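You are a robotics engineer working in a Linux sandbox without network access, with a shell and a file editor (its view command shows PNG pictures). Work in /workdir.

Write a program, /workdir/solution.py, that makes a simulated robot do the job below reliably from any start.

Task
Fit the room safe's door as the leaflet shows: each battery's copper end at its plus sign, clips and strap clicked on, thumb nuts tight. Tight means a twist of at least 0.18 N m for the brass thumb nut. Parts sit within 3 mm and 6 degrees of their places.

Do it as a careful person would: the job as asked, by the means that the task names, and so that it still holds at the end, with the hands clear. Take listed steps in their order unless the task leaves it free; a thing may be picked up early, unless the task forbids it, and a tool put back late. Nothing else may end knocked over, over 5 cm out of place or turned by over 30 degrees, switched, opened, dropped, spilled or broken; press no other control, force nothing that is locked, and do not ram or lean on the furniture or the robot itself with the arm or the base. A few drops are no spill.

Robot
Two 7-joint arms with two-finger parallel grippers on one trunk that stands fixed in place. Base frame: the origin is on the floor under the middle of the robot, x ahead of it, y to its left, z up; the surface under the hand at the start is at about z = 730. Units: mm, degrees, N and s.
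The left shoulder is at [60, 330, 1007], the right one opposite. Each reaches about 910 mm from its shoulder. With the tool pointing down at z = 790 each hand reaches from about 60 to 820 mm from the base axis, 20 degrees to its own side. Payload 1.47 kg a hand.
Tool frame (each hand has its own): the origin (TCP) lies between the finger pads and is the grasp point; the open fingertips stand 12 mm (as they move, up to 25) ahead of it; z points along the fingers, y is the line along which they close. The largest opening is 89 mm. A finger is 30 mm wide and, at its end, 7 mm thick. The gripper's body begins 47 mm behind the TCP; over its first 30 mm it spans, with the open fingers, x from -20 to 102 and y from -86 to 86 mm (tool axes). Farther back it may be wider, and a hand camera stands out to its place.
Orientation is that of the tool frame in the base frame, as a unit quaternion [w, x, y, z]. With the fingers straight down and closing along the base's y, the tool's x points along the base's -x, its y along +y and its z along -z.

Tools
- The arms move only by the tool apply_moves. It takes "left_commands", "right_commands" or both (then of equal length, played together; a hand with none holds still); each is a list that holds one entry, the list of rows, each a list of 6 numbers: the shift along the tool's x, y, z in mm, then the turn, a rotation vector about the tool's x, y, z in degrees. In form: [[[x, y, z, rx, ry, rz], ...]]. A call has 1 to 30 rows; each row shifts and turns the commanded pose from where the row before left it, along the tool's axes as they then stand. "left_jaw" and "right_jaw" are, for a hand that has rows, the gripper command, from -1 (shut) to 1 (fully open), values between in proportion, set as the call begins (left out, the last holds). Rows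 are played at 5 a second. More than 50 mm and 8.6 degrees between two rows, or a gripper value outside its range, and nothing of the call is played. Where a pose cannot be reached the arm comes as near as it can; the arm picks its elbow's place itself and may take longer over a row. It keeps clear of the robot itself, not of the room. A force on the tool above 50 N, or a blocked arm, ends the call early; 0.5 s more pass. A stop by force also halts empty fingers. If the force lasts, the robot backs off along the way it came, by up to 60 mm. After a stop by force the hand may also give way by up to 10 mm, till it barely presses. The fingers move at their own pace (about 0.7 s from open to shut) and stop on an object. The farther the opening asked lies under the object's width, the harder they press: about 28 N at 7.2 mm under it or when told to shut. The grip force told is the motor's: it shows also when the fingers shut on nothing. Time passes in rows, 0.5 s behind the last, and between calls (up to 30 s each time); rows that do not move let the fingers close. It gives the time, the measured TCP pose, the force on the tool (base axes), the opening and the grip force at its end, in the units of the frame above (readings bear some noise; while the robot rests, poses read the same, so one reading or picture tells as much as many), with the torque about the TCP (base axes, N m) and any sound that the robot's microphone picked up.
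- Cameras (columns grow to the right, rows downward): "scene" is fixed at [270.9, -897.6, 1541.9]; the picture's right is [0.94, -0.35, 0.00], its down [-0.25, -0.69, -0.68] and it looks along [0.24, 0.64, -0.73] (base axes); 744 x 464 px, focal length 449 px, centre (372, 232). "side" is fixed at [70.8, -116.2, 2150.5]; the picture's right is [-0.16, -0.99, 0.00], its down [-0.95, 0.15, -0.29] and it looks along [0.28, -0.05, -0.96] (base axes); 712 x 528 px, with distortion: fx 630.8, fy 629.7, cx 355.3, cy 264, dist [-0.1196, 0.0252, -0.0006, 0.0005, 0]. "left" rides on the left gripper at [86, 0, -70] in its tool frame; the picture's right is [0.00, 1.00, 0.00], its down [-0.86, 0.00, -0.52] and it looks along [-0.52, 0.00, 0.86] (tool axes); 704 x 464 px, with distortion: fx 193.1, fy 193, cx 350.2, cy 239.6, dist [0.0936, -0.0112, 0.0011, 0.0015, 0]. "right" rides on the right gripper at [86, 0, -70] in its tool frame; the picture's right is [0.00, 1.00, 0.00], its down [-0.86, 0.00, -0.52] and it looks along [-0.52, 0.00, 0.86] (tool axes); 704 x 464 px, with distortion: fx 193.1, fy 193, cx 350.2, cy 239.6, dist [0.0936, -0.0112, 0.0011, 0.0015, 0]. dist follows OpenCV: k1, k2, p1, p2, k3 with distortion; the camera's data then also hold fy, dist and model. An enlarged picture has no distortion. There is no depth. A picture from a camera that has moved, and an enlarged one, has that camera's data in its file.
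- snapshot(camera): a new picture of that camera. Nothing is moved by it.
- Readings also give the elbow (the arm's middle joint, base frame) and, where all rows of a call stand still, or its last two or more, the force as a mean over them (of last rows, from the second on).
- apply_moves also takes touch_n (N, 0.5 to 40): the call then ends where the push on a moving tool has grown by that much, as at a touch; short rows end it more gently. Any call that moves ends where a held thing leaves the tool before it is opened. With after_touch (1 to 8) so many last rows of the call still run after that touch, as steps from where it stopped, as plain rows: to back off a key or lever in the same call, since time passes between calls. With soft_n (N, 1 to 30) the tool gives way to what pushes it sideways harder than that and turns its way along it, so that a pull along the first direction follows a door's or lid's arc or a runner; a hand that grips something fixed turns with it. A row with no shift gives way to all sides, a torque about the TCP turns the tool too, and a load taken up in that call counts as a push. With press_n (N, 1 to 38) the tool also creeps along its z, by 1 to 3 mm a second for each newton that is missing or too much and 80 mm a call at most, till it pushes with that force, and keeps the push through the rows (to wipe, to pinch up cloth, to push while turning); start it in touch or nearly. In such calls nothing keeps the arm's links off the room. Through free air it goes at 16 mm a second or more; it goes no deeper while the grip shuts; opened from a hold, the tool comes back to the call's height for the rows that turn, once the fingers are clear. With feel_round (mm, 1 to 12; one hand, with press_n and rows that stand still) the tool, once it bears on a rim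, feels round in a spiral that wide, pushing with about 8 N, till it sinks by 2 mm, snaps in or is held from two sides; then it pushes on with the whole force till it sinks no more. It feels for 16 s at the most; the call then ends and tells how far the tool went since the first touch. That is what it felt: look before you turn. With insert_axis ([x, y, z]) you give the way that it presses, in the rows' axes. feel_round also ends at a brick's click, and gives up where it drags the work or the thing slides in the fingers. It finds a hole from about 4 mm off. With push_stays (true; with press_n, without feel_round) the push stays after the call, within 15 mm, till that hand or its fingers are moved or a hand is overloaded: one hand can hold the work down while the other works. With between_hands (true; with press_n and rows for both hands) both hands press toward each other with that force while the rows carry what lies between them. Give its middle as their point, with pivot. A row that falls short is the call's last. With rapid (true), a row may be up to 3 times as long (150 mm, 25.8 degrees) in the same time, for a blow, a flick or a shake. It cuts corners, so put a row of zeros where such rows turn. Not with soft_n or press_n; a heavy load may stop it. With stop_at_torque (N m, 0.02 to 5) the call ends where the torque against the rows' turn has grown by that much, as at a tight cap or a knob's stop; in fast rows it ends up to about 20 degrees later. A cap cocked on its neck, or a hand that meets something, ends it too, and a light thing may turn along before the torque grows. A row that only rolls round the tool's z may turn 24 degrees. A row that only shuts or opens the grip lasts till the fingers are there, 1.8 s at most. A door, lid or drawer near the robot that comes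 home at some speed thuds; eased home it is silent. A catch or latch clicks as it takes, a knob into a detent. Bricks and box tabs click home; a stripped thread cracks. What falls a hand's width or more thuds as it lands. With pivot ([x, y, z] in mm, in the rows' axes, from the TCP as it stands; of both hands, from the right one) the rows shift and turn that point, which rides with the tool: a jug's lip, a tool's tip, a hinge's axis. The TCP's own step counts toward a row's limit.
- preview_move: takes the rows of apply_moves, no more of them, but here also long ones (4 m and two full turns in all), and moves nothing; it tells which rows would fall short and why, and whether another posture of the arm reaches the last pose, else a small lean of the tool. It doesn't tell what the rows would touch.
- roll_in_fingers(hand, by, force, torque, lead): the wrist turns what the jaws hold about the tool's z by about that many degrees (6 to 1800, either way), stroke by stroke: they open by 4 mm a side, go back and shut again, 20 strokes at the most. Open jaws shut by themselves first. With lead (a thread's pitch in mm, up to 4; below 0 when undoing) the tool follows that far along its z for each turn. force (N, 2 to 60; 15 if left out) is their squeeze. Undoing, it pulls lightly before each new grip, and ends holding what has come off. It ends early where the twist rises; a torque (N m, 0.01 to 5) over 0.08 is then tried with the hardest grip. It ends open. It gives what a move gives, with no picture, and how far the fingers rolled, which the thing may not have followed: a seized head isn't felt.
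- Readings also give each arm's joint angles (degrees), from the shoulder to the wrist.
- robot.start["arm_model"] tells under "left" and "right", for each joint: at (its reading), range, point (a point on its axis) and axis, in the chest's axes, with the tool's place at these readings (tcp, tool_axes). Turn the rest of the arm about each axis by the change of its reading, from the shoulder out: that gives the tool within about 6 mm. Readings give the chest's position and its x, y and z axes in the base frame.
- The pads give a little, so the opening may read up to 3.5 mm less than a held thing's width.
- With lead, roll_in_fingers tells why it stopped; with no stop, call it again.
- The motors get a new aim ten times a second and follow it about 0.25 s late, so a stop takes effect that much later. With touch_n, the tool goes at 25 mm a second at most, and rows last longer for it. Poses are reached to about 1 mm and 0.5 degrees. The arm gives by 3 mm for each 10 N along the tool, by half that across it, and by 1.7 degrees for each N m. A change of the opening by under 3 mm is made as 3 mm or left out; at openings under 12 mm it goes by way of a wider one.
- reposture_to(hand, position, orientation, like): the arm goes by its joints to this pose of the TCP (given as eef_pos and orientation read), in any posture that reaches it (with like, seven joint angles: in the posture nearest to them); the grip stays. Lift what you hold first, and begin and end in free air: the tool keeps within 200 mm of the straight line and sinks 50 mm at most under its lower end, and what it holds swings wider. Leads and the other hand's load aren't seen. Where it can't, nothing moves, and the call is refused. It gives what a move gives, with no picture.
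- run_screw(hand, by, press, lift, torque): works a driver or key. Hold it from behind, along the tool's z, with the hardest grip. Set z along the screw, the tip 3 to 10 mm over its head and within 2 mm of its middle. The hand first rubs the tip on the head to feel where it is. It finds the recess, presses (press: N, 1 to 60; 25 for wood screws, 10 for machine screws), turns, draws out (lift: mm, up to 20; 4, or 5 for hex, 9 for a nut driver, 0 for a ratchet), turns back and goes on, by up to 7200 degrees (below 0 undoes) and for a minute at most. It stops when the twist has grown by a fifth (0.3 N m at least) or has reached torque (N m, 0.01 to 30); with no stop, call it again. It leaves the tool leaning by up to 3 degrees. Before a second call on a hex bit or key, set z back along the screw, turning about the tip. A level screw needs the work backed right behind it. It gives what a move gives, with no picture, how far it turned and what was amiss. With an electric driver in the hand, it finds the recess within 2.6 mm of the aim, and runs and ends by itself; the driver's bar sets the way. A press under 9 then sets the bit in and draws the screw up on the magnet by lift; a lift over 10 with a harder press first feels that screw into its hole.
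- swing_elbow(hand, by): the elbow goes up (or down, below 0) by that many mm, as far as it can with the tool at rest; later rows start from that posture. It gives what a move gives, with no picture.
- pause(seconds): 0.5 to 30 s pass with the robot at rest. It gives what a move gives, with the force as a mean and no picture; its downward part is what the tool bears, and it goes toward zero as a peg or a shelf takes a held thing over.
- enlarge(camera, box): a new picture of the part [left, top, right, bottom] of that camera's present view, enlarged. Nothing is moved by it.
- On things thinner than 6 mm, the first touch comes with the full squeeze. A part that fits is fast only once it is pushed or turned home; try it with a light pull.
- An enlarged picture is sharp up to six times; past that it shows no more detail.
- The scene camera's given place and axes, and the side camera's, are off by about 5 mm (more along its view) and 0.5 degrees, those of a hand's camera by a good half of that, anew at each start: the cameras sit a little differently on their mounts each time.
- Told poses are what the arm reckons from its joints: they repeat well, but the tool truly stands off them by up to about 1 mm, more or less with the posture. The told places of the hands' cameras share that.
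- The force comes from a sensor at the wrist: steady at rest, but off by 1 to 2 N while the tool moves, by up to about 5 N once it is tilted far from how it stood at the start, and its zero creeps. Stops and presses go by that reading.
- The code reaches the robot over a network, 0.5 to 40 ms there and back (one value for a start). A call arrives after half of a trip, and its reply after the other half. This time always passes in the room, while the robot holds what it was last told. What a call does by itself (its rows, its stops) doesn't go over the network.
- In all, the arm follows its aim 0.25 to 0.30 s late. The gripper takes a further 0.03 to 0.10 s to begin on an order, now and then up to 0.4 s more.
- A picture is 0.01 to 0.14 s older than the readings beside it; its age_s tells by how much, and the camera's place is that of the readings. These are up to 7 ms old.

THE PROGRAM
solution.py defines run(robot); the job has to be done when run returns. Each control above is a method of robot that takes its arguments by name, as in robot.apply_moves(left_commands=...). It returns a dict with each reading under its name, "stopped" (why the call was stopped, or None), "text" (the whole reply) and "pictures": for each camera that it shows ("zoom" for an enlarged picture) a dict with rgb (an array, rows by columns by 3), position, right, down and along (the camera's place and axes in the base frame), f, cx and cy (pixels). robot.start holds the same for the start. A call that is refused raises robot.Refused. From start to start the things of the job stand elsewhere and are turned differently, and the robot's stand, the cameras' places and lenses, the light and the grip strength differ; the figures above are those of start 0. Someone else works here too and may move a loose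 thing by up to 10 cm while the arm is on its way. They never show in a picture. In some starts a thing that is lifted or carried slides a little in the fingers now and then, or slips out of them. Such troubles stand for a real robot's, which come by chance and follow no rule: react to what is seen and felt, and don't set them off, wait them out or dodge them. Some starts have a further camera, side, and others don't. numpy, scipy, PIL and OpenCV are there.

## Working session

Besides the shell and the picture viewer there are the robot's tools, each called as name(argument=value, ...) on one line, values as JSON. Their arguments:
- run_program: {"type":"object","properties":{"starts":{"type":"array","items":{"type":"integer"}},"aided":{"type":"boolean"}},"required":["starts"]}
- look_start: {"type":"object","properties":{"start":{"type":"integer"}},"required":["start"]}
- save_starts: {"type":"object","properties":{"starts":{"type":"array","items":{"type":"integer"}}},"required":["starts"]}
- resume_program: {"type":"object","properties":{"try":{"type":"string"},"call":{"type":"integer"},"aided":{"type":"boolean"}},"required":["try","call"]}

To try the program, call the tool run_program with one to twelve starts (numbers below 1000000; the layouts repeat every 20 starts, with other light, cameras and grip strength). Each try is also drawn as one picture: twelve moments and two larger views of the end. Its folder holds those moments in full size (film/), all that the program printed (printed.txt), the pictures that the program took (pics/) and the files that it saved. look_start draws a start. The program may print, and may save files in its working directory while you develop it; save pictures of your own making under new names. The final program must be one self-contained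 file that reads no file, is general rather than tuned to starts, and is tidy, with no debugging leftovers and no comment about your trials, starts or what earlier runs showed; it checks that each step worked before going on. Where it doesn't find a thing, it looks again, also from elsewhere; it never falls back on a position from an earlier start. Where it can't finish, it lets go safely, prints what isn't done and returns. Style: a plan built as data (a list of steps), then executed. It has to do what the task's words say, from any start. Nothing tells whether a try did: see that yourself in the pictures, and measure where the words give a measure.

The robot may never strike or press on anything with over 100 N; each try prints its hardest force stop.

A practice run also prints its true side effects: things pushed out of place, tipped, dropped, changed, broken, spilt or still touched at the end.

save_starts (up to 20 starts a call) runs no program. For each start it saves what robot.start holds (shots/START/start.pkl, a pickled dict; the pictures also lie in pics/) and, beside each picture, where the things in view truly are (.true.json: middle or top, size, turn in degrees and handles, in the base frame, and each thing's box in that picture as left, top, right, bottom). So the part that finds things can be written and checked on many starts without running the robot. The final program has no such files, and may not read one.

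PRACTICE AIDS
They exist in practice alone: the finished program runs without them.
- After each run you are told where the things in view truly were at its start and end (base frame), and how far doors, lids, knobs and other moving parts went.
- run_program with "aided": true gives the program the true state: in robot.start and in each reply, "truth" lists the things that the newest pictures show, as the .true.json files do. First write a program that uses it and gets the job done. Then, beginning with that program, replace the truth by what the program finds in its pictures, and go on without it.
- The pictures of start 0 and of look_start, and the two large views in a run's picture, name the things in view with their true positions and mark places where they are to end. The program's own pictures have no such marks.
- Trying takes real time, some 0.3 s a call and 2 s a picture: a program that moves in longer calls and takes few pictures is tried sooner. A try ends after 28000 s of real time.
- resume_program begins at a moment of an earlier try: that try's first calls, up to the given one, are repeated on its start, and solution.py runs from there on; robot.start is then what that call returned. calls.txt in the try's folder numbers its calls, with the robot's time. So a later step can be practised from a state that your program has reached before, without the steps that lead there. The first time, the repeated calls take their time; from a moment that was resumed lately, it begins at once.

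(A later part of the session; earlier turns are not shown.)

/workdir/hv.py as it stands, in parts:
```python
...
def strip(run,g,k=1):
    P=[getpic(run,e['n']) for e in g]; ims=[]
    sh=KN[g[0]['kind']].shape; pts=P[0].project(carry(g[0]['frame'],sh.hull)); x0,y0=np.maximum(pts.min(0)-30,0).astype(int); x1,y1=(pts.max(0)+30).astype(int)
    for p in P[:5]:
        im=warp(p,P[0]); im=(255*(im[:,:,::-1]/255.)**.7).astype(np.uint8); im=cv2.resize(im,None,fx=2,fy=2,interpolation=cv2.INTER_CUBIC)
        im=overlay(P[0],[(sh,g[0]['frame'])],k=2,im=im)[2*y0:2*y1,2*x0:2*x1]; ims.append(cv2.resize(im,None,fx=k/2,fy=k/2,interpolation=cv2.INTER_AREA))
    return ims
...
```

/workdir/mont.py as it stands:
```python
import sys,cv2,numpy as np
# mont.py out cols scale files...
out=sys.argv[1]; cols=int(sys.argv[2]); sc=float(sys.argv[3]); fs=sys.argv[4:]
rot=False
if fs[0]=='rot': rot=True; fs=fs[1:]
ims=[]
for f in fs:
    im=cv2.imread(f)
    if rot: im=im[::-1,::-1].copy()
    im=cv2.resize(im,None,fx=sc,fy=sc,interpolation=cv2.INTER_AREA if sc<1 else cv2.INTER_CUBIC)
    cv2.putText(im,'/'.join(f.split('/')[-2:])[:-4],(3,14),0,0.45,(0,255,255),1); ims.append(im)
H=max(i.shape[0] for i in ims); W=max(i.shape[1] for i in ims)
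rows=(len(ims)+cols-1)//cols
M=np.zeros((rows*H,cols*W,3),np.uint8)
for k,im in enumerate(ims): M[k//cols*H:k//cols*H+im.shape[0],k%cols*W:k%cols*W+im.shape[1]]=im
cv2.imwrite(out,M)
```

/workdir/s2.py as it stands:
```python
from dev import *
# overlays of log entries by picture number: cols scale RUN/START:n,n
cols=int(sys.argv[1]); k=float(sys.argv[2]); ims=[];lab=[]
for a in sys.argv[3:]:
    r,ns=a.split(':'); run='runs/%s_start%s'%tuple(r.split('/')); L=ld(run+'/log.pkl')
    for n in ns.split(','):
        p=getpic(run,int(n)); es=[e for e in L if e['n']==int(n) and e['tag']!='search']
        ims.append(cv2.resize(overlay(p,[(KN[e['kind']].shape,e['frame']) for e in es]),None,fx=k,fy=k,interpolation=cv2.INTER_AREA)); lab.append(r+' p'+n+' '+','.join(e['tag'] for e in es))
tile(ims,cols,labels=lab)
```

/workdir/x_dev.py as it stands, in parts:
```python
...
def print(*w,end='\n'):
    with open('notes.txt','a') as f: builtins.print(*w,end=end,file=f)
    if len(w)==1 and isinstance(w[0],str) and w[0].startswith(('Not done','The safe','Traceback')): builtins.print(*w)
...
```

```bash
cd /workdir && grep -A16 "STEP second thumb nut 769" runs/027_start62/notes.txt | cut -c1-200; grep -A45 "STEP battery strap 422" runs/027_start62/notes.txt | cut -c1-200; python - <<'E'
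import pickle
rows=pickle.load(open('/workdir/tmp/downs.pkl','rb'))
for c in rows:
    if 'nut' in c['step']: print(c['run'],c['arm'],round(c['D']-730,2),[round(r[2]+c['D']-730,2) for r in c['r']],c['r'][0][:2])
E
```

```text
STEP second thumb nut 769.4
 direct right 25.2 0 14 1.1 [ 393.11 -231.72  766.72] 0.0 pick 0.0 put 0.0
  elbow ([249.0, -480.0, 1181.1], [131.0, -48.3, -121.7, 98.3, -46.7, 61.0, 85.1]) [ 254.02 -340.29 1232.78] [251.0, -387.1, 1228.0] [157.6, -32.6, -157.6, 100.8, -15.6, 49.5, 66.9]
  [p118]  see thumb nut 0.78 [1.33 1.51 0.04] [-0.01 -0.   -6.  ]
  grip 25.2 14 25.9 26.1 [-0.3, 0.6, 0.7] [148.0, -42.8, -146.3, 100.4, -31.5, 46.6, 83.0] [-0.67 -0.63 -0.97] [ 637.67 -359.57  758.77]
  [p119]  held 0.79 moved [ 0.03 -0.19  0.05] [0.01 0.01 0.  ]
  [p120]  load 0.81 0.81 0.81 0 [0. 0. 0.] [0. 0. 0.] 25.9
  door 0.83 [-0.11 -0.47  0.44] [-0.04  0.   -0.07] 729.76
  line 15.39
  [p121]  load 0.82 0.82 0.82 0 [-0.  0.  0.] [ 0.  0. -0.] 25.9
  door 0.83 [-0.87  0.7  -0.14] [-0.02 -0.02  0.05] 729.7
  line 1.06
  down [-1.11 -0.46 -1.11] [1.7, 1.6, -2.5] 
  roll the grip shut on nothing 150.0 [391.9, -231.5, 795.4] [68.4, -5.7, -53.4, 154.0, -9.0, 29.8, -28.0] 
second thumb nut: the thumb nut didn't get tight (the grip shut on nothing)
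STEP second thumb nut 806.9
  [p122]  [p123]  identify thumb nut [(0.37, array([ 384., -248.,  743.]), 6), (0.34, array([ 503., -283.,  761.]), 83), (0.34, array([ 382., -250.,  741.]), 10)]
STEP battery strap 422.0
 direct left 18 0 14 6.3 [ 483.09 -112.52  743.71] 0.0 pick 0.0 put 0.0
  [p91]  see strap 0.76 [ 0.84 -0.85  0.06] [-0.02 -0.   -0.12]
  grip 18 14 18.1 24.1 [0.0, 0.1, 0.3] [17.7, 56.7, 0.1, 65.1, -0.1, 58.4, -13.4] [-0.36  0.08 -2.28] [708.46 122.22 764.28]
  [p92]  held 0.67 moved [ 0.06  0.54 -0.02] [ 0.02 -0.   -0.26]
  [p93]  load 0.64 0.67 0.52 0 [-0.  0.  0.] [-0. -0. -0.] 18.1
  door 0.77 [ 1.05 -1.06 -0.55] [ 0.02  0.05 -0.2 ] 728.55
  line 33.43
  [p94]  load 0.73 0.78 0.8 0 [-0.  0.  0.] [-0. -0. -0.] 18.1
  door 0.75 [-1.    1.46  1.09] [0.04 0.02 0.13] 729.73
  line 0.85
  down [ 0.3  -0.45  0.86] [-0.4, 0.1, 0.6] 
  push 12 [ 0.  -0.1 -0.1] [-0.5, 0.2, 0.9] 
  push 15 [ 0.1 -0.1 -0.1] [-0.3, 0.1, 1.2] 
  push 18 [ 0.1 -0.1 -0.1] [-0.4, 0.2, 1.2] 
  push 21 [ 0.2  0.  -0.1] [-1.6, 0.3, 3.2] 
  push 24 [ 0.2  0.7 -1.1] [-0.9, -0.3, 1.3] 
  push 28 [ 0.2  0.6 -1.1] [-9.4, 10.5, 23.2] 
  pull None [ 0.2  0.6 12.9] [-5.8, 6.6, 14.5] 
battery strap: the strap didn't click on
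STEP battery strap 462.5
  [p95]  load 0.7 0.69 0.5 0 [0. 0. 0.] [ 0.  0. -0.] 18.1
  [p96]  [p97]  identify strap [(0.73, array([471.,   1., 738.]), 0), (0.49, array([468.,   4., 737.]), 180), (0.46, array([471.,   2., 749.]), 180)]
  [p98]  [p99]  [p100]  identify strap [(0.58, array([469.,   3., 737.]), 0), (0.32, array([470.,   4., 739.]), 12), (0.31, array([470.,   3., 746.]), 172)]
 direct left 18 0 14 2.4 [ 483.63 -112.65  744.34] 0.0 pick 0.0 put 0.0
  [p101]  see strap 0.67 [ 1.44 -0.86 -0.26] [0.   0.   0.11]
  grip 18 14 18.1 26.8 [0.0, 0.1, 0.4] [36.5, 27.9, 2.1, 115.7, -1.8, 36.3, -5.5] [-0.25 -0.3  -0.06] [470.95   3.4  764.56]
  [p102]  held 0.68 moved [ 0.29  0.55 -0.06] [ 0.12  0.01 -0.15]
  [p103]  load 0.65 0.68 0.52 0 [ 0. -0.  0.] [-0. -0.  0.] 18.1
  door 0.76 [-0.98  0.96 -1.44] [0.03 0.09 0.06] 728.31
  line 34.35
  [p104]  load 0.72 0.77 0.72 0 [-0. -0.  0.] [ 0. -0.  0.] 18.1
  door 0.77 [ 0.85 -0.77 -0.17] [ 0.03  0.08 -0.06] 728.28
  line 1.65
  down [ 0.73 -0.76  2.16] [0.2, 0.1, 0.8] 
  push 12 [-0.4  0.1  0. ] [0.1, 0.1, 1.2] 
  push 15 [-0.5  0.1  0. ] [0.3, -0.3, 1.2] 
  push 18 [-0.6  0.2  0. ] [0.5, 0.0, 1.3] 
  push 21 [-0.4 -0.2 -1.3] [0.5, -0.2, -0.7] heard: snap
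  pull stopped in row 2 (left hand): the force on the tool changed by as much as was asked; the commanded pose now lies on the row's line, as far along as the tool got [0. 0. 0.] [0.0, 0.4, 0.1] heard
  [p105]  door 0.79 [-0.54 -0.53  0.05] [-0.02  0.08  0.02] 728.47
  seated 0.82 [-0.05 -0.33  0.89] [-0.07 -0.1  -0.05]
  [p106]  [p107]  door 0.85 [2.13 0.62 0.12] [-0.04 -0.03 -0.03] 728.75
  seated 0.75 [-0.48  0.57 -0.43] [ 0.3  -0.5   0.27]
  door 0.84 [0.05 0.01 0.02] [-0.03 -0.02 -0.01] 728.79
  seated 0.44 [-1.1   1.23 -0.5 ] [ 0.06 -0.57  1.71]
023_start3 right -0.28 [0.25] [0.27, -0.43]
024_start5 right -0.49 [3.96, 0.36] [0.36, -0.05]
024_start9 right -0.24 [0.68] [1.16, -0.36]
025_start72 right -1.02 [-0.48] [-0.0, -0.01]
025_start72 right -0.75 [-0.14] [-0.19, -0.17]
025_start73 right -1.59 [-0.38] [0.73, -0.28]
025_start73 right -1.43 [-1.8] [-0.35, -0.18]
025_start74 right -1.18 [-0.97] [0.47, 0.13]
025_start74 right -0.92 [-0.44] [0.66, 0.59]
025_start75 right -1.11 [-0.51] [-0.16, 0.52]
025_start75 right -1.36 [-0.72] [-0.15, 0.28]
025_start76 right -1.24 [-0.51] [0.18, 0.3]
025_start76 right -0.77 [-0.65] [0.34, 0.12]
025_start77 right 0.0 [-0.34] [-0.15, 0.39]
025_start77 right -0.48 [-0.64] [-0.24, 0.74]
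025_start78 right -1.83 [-0.09] [0.39, 0.46]
025_start78 right -1.2 [-0.65] [-0.03, 0.47]
025_start79 right -1.01 [-0.75] [0.1, 0.06]
025_start79 right -0.93 [-0.46] [-0.02, 0.24]
027_start60 right -0.2 [-0.46] [0.14, 0.5]
027_start60 right -0.8 [-0.77] [0.39, 0.42]
027_start62 right -1.04 [-0.01] [0.18, -0.28]
027_start62 right -0.45 [0.33] [0.51, -0.52]
027_start67 right -0.97 [-0.22] [0.88, 0.37]
027_start67 right -1.18 [-0.41] [0.26, 0.37]
027_start80 right -2.98 [-0.82, -0.92, 2.88, 2.68, 2.88, -1.22] [1.1, 0.11]
027_start80 right -3.23 [-2.37] [0.27, -0.21]
027_start86 right -1.48 [-0.15] [0.55, 0.17]
027_start86 right -0.92 [1.65, -0.85] [0.15, 0.37]
```

```bash
cd /workdir && n=$(grep -n "shut on nothing" runs/027_start62/replies.txt | head -1 | cut -d: -f1); sed -n "$((n-100)),$((n+3))p" runs/027_start62/replies.txt | grep -v "^left\|^chest\|^$\|allow" | cut -c1-330; python s2.py 3 0.7 027/62:119,120,121,122,123,124 2>&1 | tail -3
```

```text
right_wrist_torque: [-0.09, 0.04, 0.0]
right_width: 25.9
right_grip_force: 26.9
right_joint angles: [80.4, -17.0, -67.0, 152.3, -26.3, 37.2, 14.9]
right_elbow: [97.1, -402.9, 1293.0]
apply_moves {'right_commands': [[[-0.4807945170188077, -0.5815233695590791, 15.476052351206135, -0.041460955923406796, -0.09913155702528374, 0.026420872650491534]]]}
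time: 783.7
right_eef_pos: [393.4, -231.9, 802.0]
right_orientation: [0.0, 0.984, 0.181, 0.0]
right_contact_force: [-0.3, 0.6, 0.5]
right_wrist_torque: [-0.08, -0.04, 0.0]
right_width: 25.9
right_grip_force: 26.7
right_joint angles: [85.2, -12.5, -71.8, 152.9, -22.1, 33.1, 11.7]
right_elbow: [106.1, -381.8, 1297.0]
apply_moves {'right_commands': [[[1.0242097923564302, -0.587203907184346, 0.0039979778862289095, -0.021150324423654502, 0.044560947681709935, -0.07588607227184192]]]}
time: 784.6
right_eef_pos: [393.5, -231.5, 801.5]
right_orientation: [0.0, 0.983, 0.181, 0.0]
right_contact_force: [-0.1, 0.6, 0.7]
right_wrist_torque: [-0.09, -0.02, 0.0]
right_width: 25.9
right_grip_force: 26.4
right_joint angles: [85.5, -12.3, -72.0, 152.9, -21.9, 32.9, 11.6]
right_elbow: [105.9, -379.8, 1297.0]
apply_moves 1346061071635], [0.049194762329477726, -0.04253391929427153, 1.8092042293135364, -0.003535455003551229, 0.00742186037387977, -0.006001344454919813], [0.048964865905929855, -0.042640416176482177, 1.8092079590561525, -0.0035346781390816237, 0.007422231787386646, -0.006001342725215761]]], 'touch_n': 6}
time: 786.3
right_eef_pos: [392.9, -231.1, 793.9]
right_orientation: [-0.001, 0.984, 0.181, 0.0]
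right_contact_force: [1.7, 1.6, -2.5]
right_wrist_torque: [-0.04, 0.07, 0.0]
right_width: 25.9
right_grip_force: 26.7
right_joint angles: [88.4, -10.0, -74.8, 153.4, -18.9, 30.6, 9.5]
right_elbow: [110.0, -369.3, 1298.0]
stopped in row 6 (right hand): the force on the tool changed by as much as was asked; the commanded pose now lies on the row's line, as far along as the tool got
roll_in_fingers {'hand': 'right', 'by': 1800, 'force': 15, 'torque': 0.3, 'lead': 1.0}
time: 806.0
right_eef_pos: [391.9, -231.5, 795.4]
right_orientation: [-0.001, 0.903, 0.431, 0.0]
right_contact_force: [0.1, 0.7, 0.8]
right_mean force: [0.08, 0.63, 0.77]
right_wrist_torque: [-0.12, 0.01, -0.01]
right_width: 0.0
right_grip_force: 23.2
right_joint angles: [68.4, -5.7, -53.4, 154.0, -9.0, 29.8, -28.0]
right_elbow: [100.1, -343.9, 1302.1]
fingers rolled: 150.0
strokes: 2
stopped: the grip shut on nothing
apply_moves {'right_commands': [[[-4.263256414560601e-14, 0.0, 0.0, 6.399624630393348e-18, 1.5723411276213196e-18, 18.750000000000004], [-5.684341886080802e-14, 0.0, 0.0, 2.7755773028121095e-18, -3.391136790166745e-18, 18.750000000000004]]]}
time: 806.9
```

View /workdir/tmp/m.png

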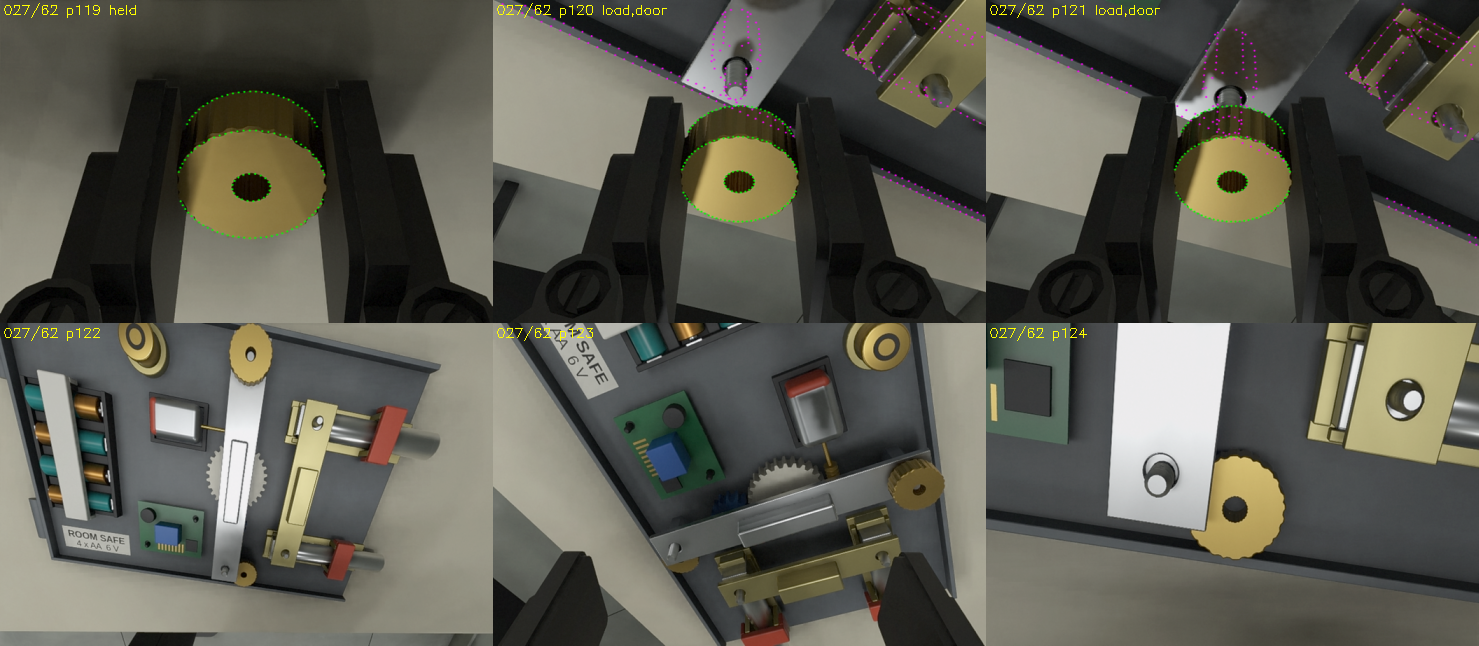

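```bash
cd /workdir
grep -A3 "STEP second locking bar" runs/027_start86/notes.txt | cut -c1-220; grep -n "survey\|78 N" runs/027_start63/notes.txt | cut -c1-420 | sed -n 1,12p; grep -B3 "78 N" runs/027_start63/notes.txt | cut -c1-200; python - <<'E'
import pickle,glob,numpy as np,cv2
for s in range(20):
    st=pickle.load(open(f'/workdir/shots/{s}/start.pkl','rb'))
E
python mont.py tmp/m.png 4 0.55 shots/{0,1,2,3,4,5,6,7,8,9,10,11}/pics/000_scene.png
```

```text
STEP second locking bar 80.9
 direct right 18 10 14 27.3 [ 344.88 -277.53  737.95] 0.0 pick 10.0 put 10.0
  [p17]  see locking bar 0.74 [ 0.45 -0.64 -0.04] [ 0.01 -0.01 -0.23]
  grip 18 14 18.0 28.0 [0.0, -0.1, 0.8] [16.1, -21.1, 24.1, 177.2, 1.9, 28.8, -51.7] [0.19 0.96 0.22] [ 237.41 -232.86  761.08]
6:  [p7]  [p8]  [p9]  [p10]survey [('door', array([ 442., -259.]), 0.68), ('leaflet', array([ 752., -265.]), 0.78), ('battery rack', array([527.,   7.]), 0.66), ('thumb nut', array([ 529., -576.]), 0.98), ('strap', array([513., 102.]), 0.97), ('battery', array([591., -77.]), 0.9), ('circuit board', array([391., 110.]), 0.86), ('thumb nut', array([ 576., -462.]), 0.84), ('yoke', array([ 444., -514.]), 0.83), ('battery
268:  [p101]  [p102]  [p103]  [p104]  [p105]  [p106]survey [('door', array([ 443., -259.]), 0.68), ('leaflet', array([ 752., -264.]), 0.79), ('battery rack', array([527.,   7.]), 0.66), ('thumb nut', array([ 576., -462.]), 0.84), ('thumb nut', array([458., -13.]), 0.56)]
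278:  [p125]  [p126]  [p127]  [p128]  [p129]  [p130]survey [('door', array([ 443., -259.]), 0.68), ('leaflet', array([ 752., -264.]), 0.77), ('battery rack', array([527.,   7.]), 0.66), ('thumb nut', array([ 576., -462.]), 0.84), ('thumb nut', array([459., -14.]), 0.54)]
286:  [p144]  [p145]  [p146]  [p147]  [p148]  [p149]survey [('door', array([ 443., -259.]), 0.68), ('leaflet', array([ 752., -264.]), 0.77), ('battery rack', array([527.,   7.]), 0.66), ('thumb nut', array([ 576., -462.]), 0.84)]
293:  [p160]  [p161]  [p162]  [p163]  [p164]  [p165]survey [('door', array([ 443., -259.]), 0.68), ('leaflet', array([ 752., -264.]), 0.77), ('battery rack', array([527.,   7.]), 0.66), ('thumb nut', array([ 576., -462.]), 0.84), ('thumb nut', array([478., 480.]), 0.31)]
294:  [p166]first thumb nut: the left arm didn't get there (stopped in row 6 (left hand): the force on the tool passed its limit at 78 N (the readings are from after the stop); the commanded pose is now the measured one)
301:  [p175]  [p176]  [p177]  [p178]  [p179]  [p180]survey [('door', array([ 443., -259.]), 0.68), ('leaflet', array([ 752., -265.]), 0.77), ('battery rack', array([527.,   7.]), 0.66), ('thumb nut', array([ 576., -462.]), 0.84)]
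304:  [p186]  [p187]  [p188]  [p189]  [p190]  [p191]survey [('door', array([ 443., -259.]), 0.68), ('leaflet', array([ 752., -265.]), 0.79), ('battery rack', array([527.,   7.]), 0.66), ('thumb nut', array([ 576., -462.]), 0.84), ('thumb nut', array([459., -14.]), 0.57)]
316:  [p211]  [p212]  [p213]  [p214]  [p215]  [p216]survey [('door', array([ 443., -259.]), 0.68), ('leaflet', array([ 752., -264.]), 0.78), ('battery rack', array([527.,   7.]), 0.66), ('thumb nut', array([ 576., -462.]), 0.84)]
326:  [p235]  [p236]  [p237]  [p238]  [p239]  [p240]survey [('door', array([ 443., -259.]), 0.68), ('leaflet', array([ 752., -264.]), 0.78), ('battery rack', array([527.,   7.]), 0.66), ('thumb nut', array([ 576., -462.]), 0.84), ('thumb nut', array([458., -14.]), 0.58)]
  [p155]  [p156]  identify thumb nut [(0.37, array([ 520., -215.,  765.]), 20), (0.34, array([ 517., -220.,  766.]), 180), (0.32, array([ 519., -220.,  769.]), 156)]
  [p157]  [p158]  [p159]  identify thumb nut [(0.24, array([ 520., -212.,  768.]), 154), (0.22, array([ 516., -215.,  769.]), 152), (0.21, array([ 520., -214.,  766.]), 33)]
  [p160]  [p161]  [p162]  [p163]  [p164]  [p165]survey [('door', array([ 443., -259.]), 0.68), ('leaflet', array([ 752., -264.]), 0.77), ('battery rack', array([527.,   7.]), 0.66), ('thumb nut', arra
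  [p166]first thumb nut: the left arm didn't get there (stopped in row 6 (left hand): the force on the tool passed its limit at 78 N (the readings are from after the stop); the commanded pose is now t
```

View /workdir/tmp/m.png

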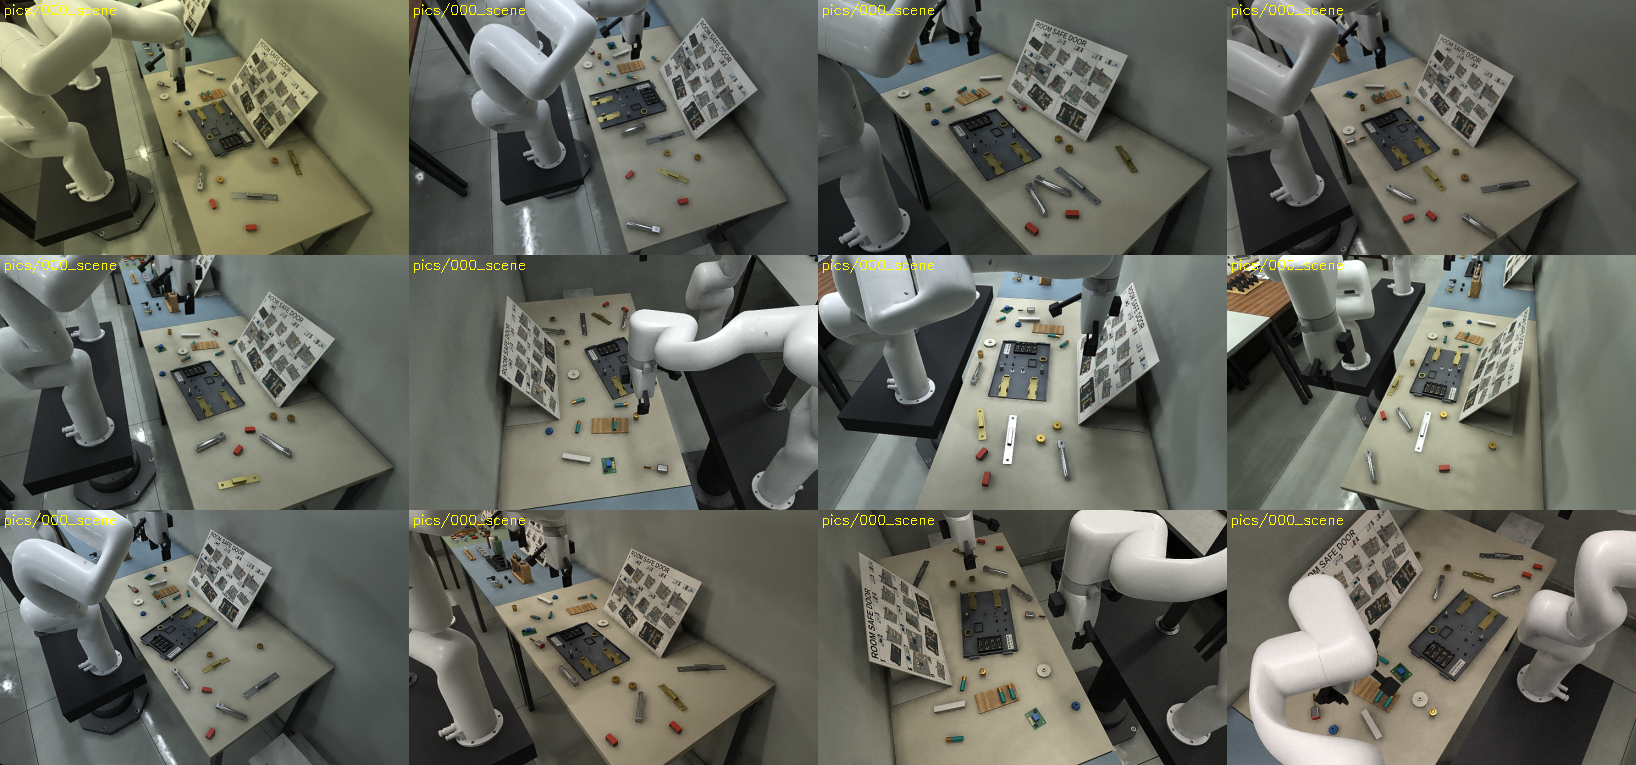

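```bash
cd /workdir && cat > solution.py <<'E'
def run(robot):
    print(robot.start["text"]); print(robot.start["stopped"])
    r = robot.pause(seconds=1.0); print(r["text"])
E
```

```text
(no output)
```

resume_program(try="runs/026_start86", call=52)

```text
start 86: the program ran to its end; ended at 98 s after 1 calls; force stops 0; side effects: none; picture: runs/028_start86/film.png
truly, at the start (base frame, mm): safe door middle [393.0, -159.0, 750.0], turned -90.0 degrees; locking bar middle [238.0, -215.0, 745.0], turned 88.0 degrees; locking bar middle [547.0, -524.0, 745.0], turned -79.0 degrees; yoke middle [300.0, -428.0, 738.0], turned -163.0 degrees; large gear middle [247.0, -29.0, 738.0], turned 110.0 degrees; small gear middle [342.0, 118.0, 738.0], turned -16.0 degrees; worm motor middle [364.0, 239.0, 740.0], turned -171.0 degrees; circuit board middle [272.0, 248.0, 739.0], turned -115.0 degrees; key barrel middle [229.0, -114.0, 743.0], turned -126.0 degrees; double-a battery middle [259.0, 151.0, 737.0], turned -134.0 degrees; double-a battery middle [499.0, 51.0, 737.0], turned -7.0 degrees; double-a battery middle [635.0, 141.0, 737.0], turned 89.0 degrees; double-a battery middle [543.0, -1.0, 737.0], turned 55.0 degrees; gear bridge middle [395.0, -469.0, 738.0], turned 2.0 degrees; guide clip middle [326.0, -534.0, 737.0], turned -28.0 degrees; guide clip middle [353.0, -604.0, 737.0], turned 179.0 degrees
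truly, at the end (base frame, mm): safe door middle [393.0, -159.0, 750.0], turned -90.0 degrees; locking bar middle [238.0, -215.0, 745.0], turned 88.0 degrees; locking bar middle [441.0, -278.0, 754.0], turned -90.0 degrees; yoke middle [300.0, -428.0, 738.0], turned -163.0 degrees; large gear middle [247.0, -29.0, 738.0], turned 110.0 degrees; small gear middle [342.0, 118.0, 738.0], turned -16.0 degrees; worm motor middle [364.0, 239.0, 740.0], turned -171.0 degrees; circuit board middle [272.0, 248.0, 739.0], turned -115.0 degrees; key barrel middle [229.0, -114.0, 743.0], turned -126.0 degrees; double-a battery middle [259.0, 151.0, 737.0], turned -134.0 degrees; double-a battery middle [499.0, 51.0, 737.0], turned -7.0 degrees; double-a battery middle [635.0, 141.0, 737.0], turned 89.0 degrees; double-a battery middle [543.0, -1.0, 737.0], turned 55.0 degrees; gear bridge middle [395.0, -469.0, 738.0], turned 2.0 degrees; guide clip middle [326.0, -534.0, 737.0], turned -28.0 degrees; guide clip middle [353.0, -604.0, 737.0], turned 179.0 degrees
time: 96.3
left_eef_pos: [359.0, 479.9, 1087.6]
left_orientation: [-0.001, 0.977, 0.215, -0.002]
left_contact_force: [0.4, 0.0, 0.2]
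left_mean force: [0.31, 0.08, 0.19]
left_wrist_torque: [0.0, 0.06, 0.0]
left_width: 88.4
left_grip_force: 0.0
left_joint angles: [-20.4, -27.7, -4.6, 123.2, -2.3, 84.6, 0.7]
left_elbow: [-26.0, 303.0, 1290.9]
right_eef_pos: [237.1, -228.6, 781.7]
right_orientation: [0.001, 0.718, 0.696, 0.001]
right_contact_force: [0.0, 0.4, 0.8]
right_mean force: [0.0, 0.32, 0.7]
right_wrist_torque: [-0.06, 0.01, 0.01]
right_width: 7.2
right_grip_force: 0.0
right_joint angles: [16.1, -34.4, 23.8, 181.2, 24.5, 33.1, -73.0]
right_elbow: [-67.0, -343.9, 1276.1]
right joints allow a turn about the tool's z of: [0.0, -100.0]
chest position: [-0.1, -0.0, 1007.0]
chest axes: [[1.0, 0.0, 0.0], [0.0, 1.0, 0.0], [0.0, 0.0, 1.0]]
None
time: 97.8
left_eef_pos: [359.0, 479.9, 1087.6]
left_orientation: [-0.001, 0.977, 0.215, -0.002]
left_contact_force: [0.2, 0.1, 0.3]
left_mean force: [0.32, 0.11, 0.22]
left_wrist_torque: [-0.01, 0.03, 0.01]
left_width: 88.4
left_grip_force: 0.1
left_joint angles: [-20.4, -27.7, -4.6, 123.2, -2.3, 84.6, 0.7]
left_elbow: [-26.0, 303.0, 1290.9]
right_eef_pos: [237.1, -228.6, 781.7]
right_orientation: [0.001, 0.718, 0.696, 0.002]
right_contact_force: [-0.1, 0.3, 0.8]
right_mean force: [0.02, 0.33, 0.7]
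right_wrist_torque: [-0.05, -0.01, 0.01]
right_width: 7.2
right_grip_force: 0.0
right_joint angles: [16.1, -34.4, 23.8, 181.2, 24.5, 33.1, -73.0]
right_elbow: [-67.0, -343.9, 1276.1]
chest position: [-0.1, -0.0, 1007.0]
chest axes: [[1.0, 0.0, 0.0], [0.0, 1.0, 0.0], [0.0, 0.0, 1.0]]
```

```bash
cd /workdir && python build.py x_dev.py; sed -n '/^class Chain/,$p' src/a_geometry.py; sed -n '260,410p' src/d_vision.py
```

```text
class Chain:
    """An arm's kinematics, from the model that the robot gives."""

    LEAST_BEND = 42

    def __init__(self, model, chest):
        self.zero = np.array(model["at"])
        self.limits = np.array(model["range"]) + (7.0, -7.0)
        self.limits[3] = self.LEAST_BEND, self.limits[3, 1] + 8  # Swung aside, the elbow folds less.
        self.points = carry(chest, model["point"])
        self.axes = unit(np.array(model["axis"]) @ chest[:3, :3].T)
        self.tool = pose(model["tcp"])
        self.tool[:3, :3] = Rotation.from_matrix(np.array(model["tool_axes"]).T).as_matrix()
        self.tool = chest @ self.tool
        self.shoulder = self.points[0]
        self.sense = np.sign(self.axes[0, 2])
        tool, points, _ = self.forward(np.array([0, 0, 0, self.LEAST_BEND, 0, 0, 0]))
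        wrist = carry(inverse(tool), points[5])
        self.hand, self.crank = -wrist[2], math.hypot(*wrist[:2])
        self.span = np.linalg.norm(points[5] - self.shoulder)

    def forward(self, joints):
        """The tool's pose, and each joint's point and axis."""
        rotation, offset = np.eye(3), np.zeros(3)
        points, axes = np.empty((7, 3)), np.empty((7, 3))
        for i, angle in enumerate(joints - self.zero):
            points[i], axes[i] = rotation @ self.points[i] + offset, rotation @ self.axes[i]
            step = turn(axes[i] * angle)
            rotation, offset = step @ rotation, step @ (offset - points[i]) + points[i]
        frame = np.eye(4)
        frame[:3, :3], frame[:3, 3] = rotation, offset
        return frame @ self.tool, points, axes

    def azimuth(self, tools):
        out = tools[..., :3, 3] - self.shoulder
        return np.degrees(np.arctan2(out[..., 1], out[..., 0]))

    def wrist_turn(self, tools):
        """How far the camera side is turned from pointing away from the shoulder."""
        side, ahead = tools[..., :3, 0], tools[..., :3, 2]
        level = side[..., :2] + ahead[..., :2] * side[..., 2:] / np.maximum(1 - ahead[..., 2:], 1e-6)
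        return wrap(np.degrees(np.arctan2(level[..., 1], level[..., 0])) - self.azimuth(tools))

    def slack(self, tools):
        """About how much farther the arm could stretch."""
        ahead = tools[..., :3, 2]
        out = tools[..., :3, 3] - ahead * self.hand - self.shoulder
        crank = unit(out - ahead * (out * ahead).sum(-1, keepdims=True)) * self.crank
        return self.span - np.linalg.norm(out - crank, axis=-1)

    def solve(self, tool):
        """Elbow-up joint angles that reach a pose with room to spare, or None."""
        if self.slack(tool) < 0:
            return None
        joints = np.array([self.sense * self.azimuth(tool), 15.0, 0.0, 100.0, 0.0, 65.0, 0.0])
        frame, _, axes = self.forward(joints)
        joints[6] = wrap(yaw_and_lean(tool)[0] - yaw_and_lean(frame)[0]) * np.sign(axes[6, 2])
        free = [0, 1, 3, 4, 5, 6]
        for _ in range(25):
            frame, points, axes = self.forward(joints)
            error = np.r_[tool[:3, 3] - frame[:3, 3],
                          np.radians(turn_of(tool[:3, :3] @ frame[:3, :3].T)) * 200]
            if np.abs(error).max() < 0.5:
                joints[6] = wrap(joints[6])
                inside = (joints > self.limits[:, 0]) & (joints < self.limits[:, 1])
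                return joints if inside.all() else None
            jacobian = np.c_[np.cross(axes, frame[:3, 3] - points), axes * 200][free].T
            step = np.linalg.solve(jacobian.T @ jacobian + 25 * np.eye(6), jacobian.T @ error)
            joints[free] += np.degrees(step) * min(1.0, 0.5 / np.abs(step).max())
        return None
    "black": ((-0.15, 0.05), (0.0, 0.3), (-2.5, -0.5)),
}


def log_colours(rgb):
    """Each pixel's redness, blueness and lightness; and the same for patches of 8 by 8."""
    red, green, blue = cv2.split(np.log(cv2.GaussianBlur(rgb.astype(np.float32), (0, 0), 1) + 8))
    colour = np.dstack([red - green, blue - green, green])
    return colour, cv2.resize(colour, None, fx=1 / 8, fy=1 / 8, interpolation=cv2.INTER_AREA)


def table_colour(rgb):
    """The table's colour in a wide view, where it is the yellowest of the large surfaces."""
    _, small = log_colours(rgb)
    low, high = np.percentile(small[..., 1], (8, 22))
    return np.median(small[(small[..., 1] >= low) & (small[..., 1] <= high)], axis=0)


def tint(picture):
    """Each pixel's colour against that of the table near it."""
    (colour, small), table = log_colours(picture.rgb), picture.table
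    for blur, lightness in ((30, 0.8), (4, 0.45)):
        weight = np.exp(-(((small - table) / (0.05, 0.04, lightness)) ** 2).sum(2))
        table = table + (cv2.GaussianBlur((small - table) * weight[..., None], (0, 0), blur)
                         / (cv2.GaussianBlur(weight, (0, 0), blur)[..., None] + 0.02))
    return colour - cv2.resize(table, colour.shape[1::-1]).astype(np.float32)


def likeness(tints, paint):
    """How well tints go with a paint, from 0 to 1. The ground is the table or the wooden rack."""
    if paint == "ground":
        return np.maximum(likeness(tints, "table"), likeness(tints, "wood"))
    low, high = np.array(PAINTS[paint], np.float32).T
    beyond = np.maximum(np.maximum(low - tints, tints - high), 0) / (0.25 * (high - low) + 0.005)
    return np.exp(-0.5 * (beyond ** 2).sum(-1))


class Overhead:
    """A picture laid flat on level planes, to search it for things of known shape."""

    def __init__(self, picture, cell, others=(), point=None, radius=550):
        self.picture, self.cell, self.others = picture, cell, others
        point = picture.camera[:3, 3] if point is None else point
        size = np.array(picture.rgb.shape[1::-1])
        corners = np.array([picture.on_table(pixel) for pixel in rectangle(size / 2, size)])
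        low = np.maximum(corners.min(0), point - radius)[:2]
        high = np.minimum(corners.max(0), point + radius)[:2]
        self.grid = np.dstack(np.meshgrid(*(np.arange(a, b, cell) for a, b in zip(low, high))))
        blur = 0.4 * cell / picture.pixel_at(picture.on_table(size / 2))
        self.smooth = cv2.GaussianBlur(picture.rgb, (0, 0), max(blur, 0.5))
        self.tint = tint(picture)
        self.border = 110
        self.planes, self.layers = {}, {}

    def plane(self, level):
        """At one height: the edges, the tints and what is out of view."""
        points = np.dstack([self.grid, np.full(self.grid.shape[:2], TABLE + level)])
        pixels, coarse = self.picture.project(points), points[::3, ::3]
        hidden = self.picture.screened(coarse.reshape(-1, 3), self.others).reshape(coarse.shape[:2])
        hidden = cv2.dilate(cv2.resize(hidden.astype(np.uint8), points.shape[1::-1]), None) > 0
        return edge_tensor(sample(self.smooth, pixels), 0.5), sample(self.tint, pixels), hidden

    def layer(self, level, feature):
        """How well a paint, or an edge whose normal has some heading, shows at one height."""
        if level not in self.planes:
            self.planes[level] = self.plane(level)
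        tensor, tints, hidden = self.planes[level]
        if isinstance(feature, str):
            strength = likeness(tints, feature)
        else:
            slope = slope_across(tensor, *bearing(feature)[:2]) ** 2
            strength = slope / (slope + 0.03 ** 2)
        strength = (cv2.blur(strength, (3, 3)) + cv2.dilate(strength, None)) / 2
        strength[hidden] = 0.2
        return np.pad((strength * 250).astype(np.uint8), self.border, constant_values=50)

    def mean(self, points, features):
        """The mean showing of features at points, with the points' origin in each cell."""
        rows, columns = self.grid.shape[:2]
        total = np.zeros((rows, columns), np.uint16)
        cells = np.round(points / self.cell / (1, 1, 2)).astype(int) + (self.border, self.border, 0)
        for (x, y, z), feature in zip(cells.tolist(), features):
            if (z, feature) not in self.layers:
                self.layers[z, feature] = self.layer(z * 2 * self.cell, feature)
            total += self.layers[z, feature][y:y + rows, x:x + columns]
        return total * np.float32(1 / 250 / len(points))

    def search(self, kind, rest, count, yaws=None):
        """The likeliest poses of a thing in some resting pose, given over the table's level."""
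        points, tangent = kind.rough.top_view(rest, 70)
        normals = np.degrees(np.arctan2(tangent[:, 1], tangent[:, 0])) + 90
        paints = [(paint, carry(rest, spots)) for paint, spots in kind.rough.paints.items()
                  if kind.rough.shown(spots, rest[2, :3] * 1e5).any()]
        if lowest(kind.rough, rest) < 1 and kind.grips:
            paints.append(("ground", Thing(kind, rest).surround(12) - UP * TABLE))
        period = kind.period if abs(rest[2, 2]) > 0.99 else 360
        step = math.degrees(2 * self.cell / np.linalg.norm(points[:, :2], axis=1).max())
        best, best_yaw = np.zeros(self.grid.shape[:2], np.float32), np.zeros(self.grid.shape[:2])
        for yaw in np.arange(*(yaws or (0, period if period > 90 else step)), step):
            turned = flat(0, 0, 0, yaw)
            merit = self.mean(carry(turned, points), np.round((normals + yaw) / 22.5) % 8 * 22.5) ** 2
            for paint, spots in paints:
                merit *= 0.2 + 0.8 * self.mean(carry(turned, spots), [paint] * len(spots))
            best_yaw[merit > best] = yaw
            np.maximum(best, merit, out=best)
        found = []
        for _ in range(count):
            _, merit, _, (x, y) = cv2.minMaxLoc(best)
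            found.append(Thing(kind, flat(*self.grid[y, x], TABLE, best_yaw[y, x]) @ rest, merit))
            cv2.circle(best, (x, y), 4, 0, -1)
        return found

    def colours(self, thing):
        """How well a thing's paints show, and the ground round it if it lies on that."""
        shape, frame = thing.solid
        eye, merit = carry(inverse(frame), self.picture.camera[:3, 3]), 1.0
        paints = [(paint, carry(frame, spots)) for paint, spots in shape.paints.items()]
        if not thing.perched:
            paints.append(("ground", thing.surround(12)))
        for paint, spots in paints:
            in_view = ~self.picture.screened(spots, self.others)
            shown = spots[in_view & shape.shown(carry(inverse(frame), spots), eye)]
            if len(shown):
                tints = sample(self.tint, self.picture.project(shown))
                merit *= min(1.0, 0.2 + likeness(tints, paint).mean())
            else:
                merit *= 0.95 if in_view.any() and len(shape.paints) > 2 else 0.5
        return merit

    def telltale(self, thing):
        """How surely a thing lies this way up, where little but a small feature tells that."""
        picture, feature = self.picture, thing.kind.telltale
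        if feature is None or picture.pixel_at(thing.middle) > 0.8:
            return 1.0
        if len(picture.contour(feature, thing.frame, self.others)[0]) < 12:
            return 0.75
        _, score = fit(feature, thing.frame, [picture], (1, 1, 1, 0.3, 0.3, 1), self.others)
        return min(1.0, 0.3 + 2 * score)

    def judge(self, thing, shift, turning):
        """A copy of a thing, fitted to the picture within so many mm and degrees, and scored."""
        picture, thing = self.picture, Thing(thing.kind, thing.frame)
        thing.refit([picture], (shift, shift, 1, 0.3, 0.3, turning), self.others)
        in_view = min(1.0, 0.3 + picture.shows(thing, self.others))
        thing.score *= self.colours(thing) * self.telltale(thing) * in_view
        return thing

    def recognise(self, kind, rest=np.eye(4), count=6, yaws=None):
        """Search for a kind of thing; gives what may be one, each fitted and scored."""
        return [self.judge(thing, 2 * self.cell, 10 / self.cell)
                for thing in self.search(kind, rest, count, yaws) if thing.score > 0.1]
```

```bash
cd /workdir && python - <<'E'
import re,glob,numpy as np
J=[]
for f in glob.glob('runs/02[0-7]*/notes.txt'):
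    for l in open(f):
        l=re.sub(r'\s*\[p\d+\]','',l).strip()
        if l.startswith('grip'):
            b=re.findall(r'\[([^\]]*)\]',l); j=[float(x) for x in b[1].split(',')]; v=[float(x) for x in l.split()[1:5]]
            J.append((j[3],f,v,j))
J.sort(key=lambda t:-t[0])
for t in J[:12]: print(t)
E
grep -h "missed" runs/02[0-7]*/notes.txt | cut -c1-100 | head; cat t7.py | head -40
```

```text
(178.2, 'runs/024_start6/notes.txt', [18.0, 5.0, 18.0, 27.8], [4.7, -22.8, 32.7, 178.2, -7.8, 33.2, -47.4])
(177.9, 'runs/027_start86/notes.txt', [16.0, 14.0, 16.0, 22.8], [27.1, -20.2, -9.0, 177.9, -9.3, 22.1, -87.2])
(177.2, 'runs/027_start86/notes.txt', [18.0, 14.0, 18.0, 28.0], [16.1, -21.1, 24.1, 177.2, 1.9, 28.8, -51.7])
(177.0, 'runs/027_start67/notes.txt', [14.0, 14.0, 13.9, 26.4], [-36.7, -18.7, 22.8, 177.0, 19.9, 21.5, 61.6])
(175.5, 'runs/025_start79/notes.txt', [18.0, 14.0, 18.0, 28.1], [-63.0, -16.6, 23.3, 175.5, 17.6, 20.8, 10.1])
(175.5, 'runs/025_start79/notes.txt', [47.45, 14.0, 44.4, 21.4], [14.4, -18.4, 15.3, 175.5, 7.7, 32.5, -11.4])
(174.3, 'runs/025_start79/notes.txt', [13.3, 14.0, 13.9, 26.6], [29.0, -17.1, 25.7, 174.3, 18.7, 22.4, -3.5])
(172.9, 'runs/027_start67/notes.txt', [21.7, 14.0, 21.6, 25.9], [-7.7, -16.3, 24.7, 172.9, 17.8, 23.1, -0.2])
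(172.1, 'runs/025_start76/notes.txt', [13.3, 14.0, 14.0, 21.8], [-16.1, -13.6, 10.5, 172.1, 6.5, 21.7, -9.5])
(172.0, 'runs/027_start63/notes.txt', [24.0, 14.0, 23.9, 26.3], [4.4, -14.7, 34.8, 172.0, 23.2, 22.0, 23.5])
(171.2, 'runs/027_start86/notes.txt', [14.0, 14.0, 14.0, 25.8], [-40.1, -11.8, 21.8, 171.2, 12.8, 20.2, 42.2])
(169.9, 'runs/027_start86/notes.txt', [50.0, 14.0, 50.0, 25.3], [35.9, -9.0, 7.2, 169.9, 3.2, 19.2, -3.6])
  missed [1.58 0.76 1.7 ] [2.24 2.18 0.07] time: 518.8 | left_eef_pos: [359.0, 480.3, 1087.4] | left
  [p44]  missed [-9.73 -3.64 -6.43] [0.16 0.32 9.82] time: 348.8 | left_eef_pos: [360.3, 479.3, 1086
  missed [-9.53 -4.14 -5.93] [-0.08  0.24  9.17] time: 349.6 | left_eef_pos: [360.2, 479.4, 1086.7] 
  missed [ 15.11 -11.82   5.1 ] [ -3.96  82.38 -30.23] time: 730.2 | left_eef_pos: [342.9, -45.3, 82
  missed [ 14.79 -10.48   5.48] [ -3.92  82.47 -29.75] time: 731.1 | left_eef_pos: [342.3, -44.0, 82
from dev import *
import time
class R: pass
def make(i,things,fitted=()):
    r=R(); r.start=ld(f'shots/{i%20}/start.pkl'); f=Fitter(r,PLAN); B=f.bench
    for n,F in things:
        t=Thing(KN[n],F)
        if n=='door': B.door=t
        elif n=='leaflet': B.leaflet=t
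        else:
            if n=='battery rack': B.rack=t
            else: B.loose.append(t)
            B.ground=cv2.convexHull(np.vstack([B.ground,footprint(t)]))
    for n,F in fitted:
        s=[s for s in PLAN if s.name==n][0]; B.fitted[s]=Thing(s.kind,F)
    f.plus={33:0,11:180,-11:0,-33:180}; return f
def shuffle(f,seed):
    r=np.random.default_rng(seed); B=f.bench; f.plus={k:180*int(r.integers(2)) for k in f.plus}
    for t in B.loose:
        if t.frame[2,3]>733: continue
        for _ in range(200):
            F=flat(*(t.frame[:2,3]+r.uniform(-70,70,2)),730,r.uniform(0,360))
            if not collides(t.kind.rough,F,B.solids(t),10) and max(a.chain.slack(hand_pose(F[:3,3]+UP*30,0)) for a in f.arms)>-30 and F[0,3]>230: t.frame=F; break
if __name__=='__main__':
  Bs=ld('tmp/benches.pkl')
  for i in map(int,sys.argv[1:]) if sys.argv[1:] else range(20):
    f=make(i,Bs[i%20]); B=f.bench
    if i>=100: shuffle(f,i)
    P=f.planner; out=[]; t0=time.time()
    for a in f.arms: a.aim=a.berth
    def goto(a,T):
        try: w=P.route(a,T); a.aim=T; return '' if len(w)<=3 else '~'
        except Trouble: a.aim=T; return '!ROUTE'
    def do(m):
        r=goto(m.arm,P.cruising(backed(m.part.frame@m.hold.tool,28))); m.arm.aim=m.part.frame@m.hold.tool; m.arm.load=Thing(m.part.kind,inverse(m.hold.tool))
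        r+=goto(m.arm,m.goal@m.hold.tool); m.arm.load=None; m.part.frame=m.goal
        return '%s%d/%d/%d%s'%(m.arm.name[0],m.cost,m.hold.lean,m.play,r)
    for s in PLAN:
        seat=raised(B.door.frame@f.seat_of(s),s.stand); parts=sorted((p for p in B.loose if p.kind is s.kind),key=lambda p:apart(p.frame,seat)); txt=s.kind.name.split()[-1]+':'; lean=LEAN_TO_FINISH[s.finish]; t=time.time()
        m=P.choose(parts,seat,lean)
```

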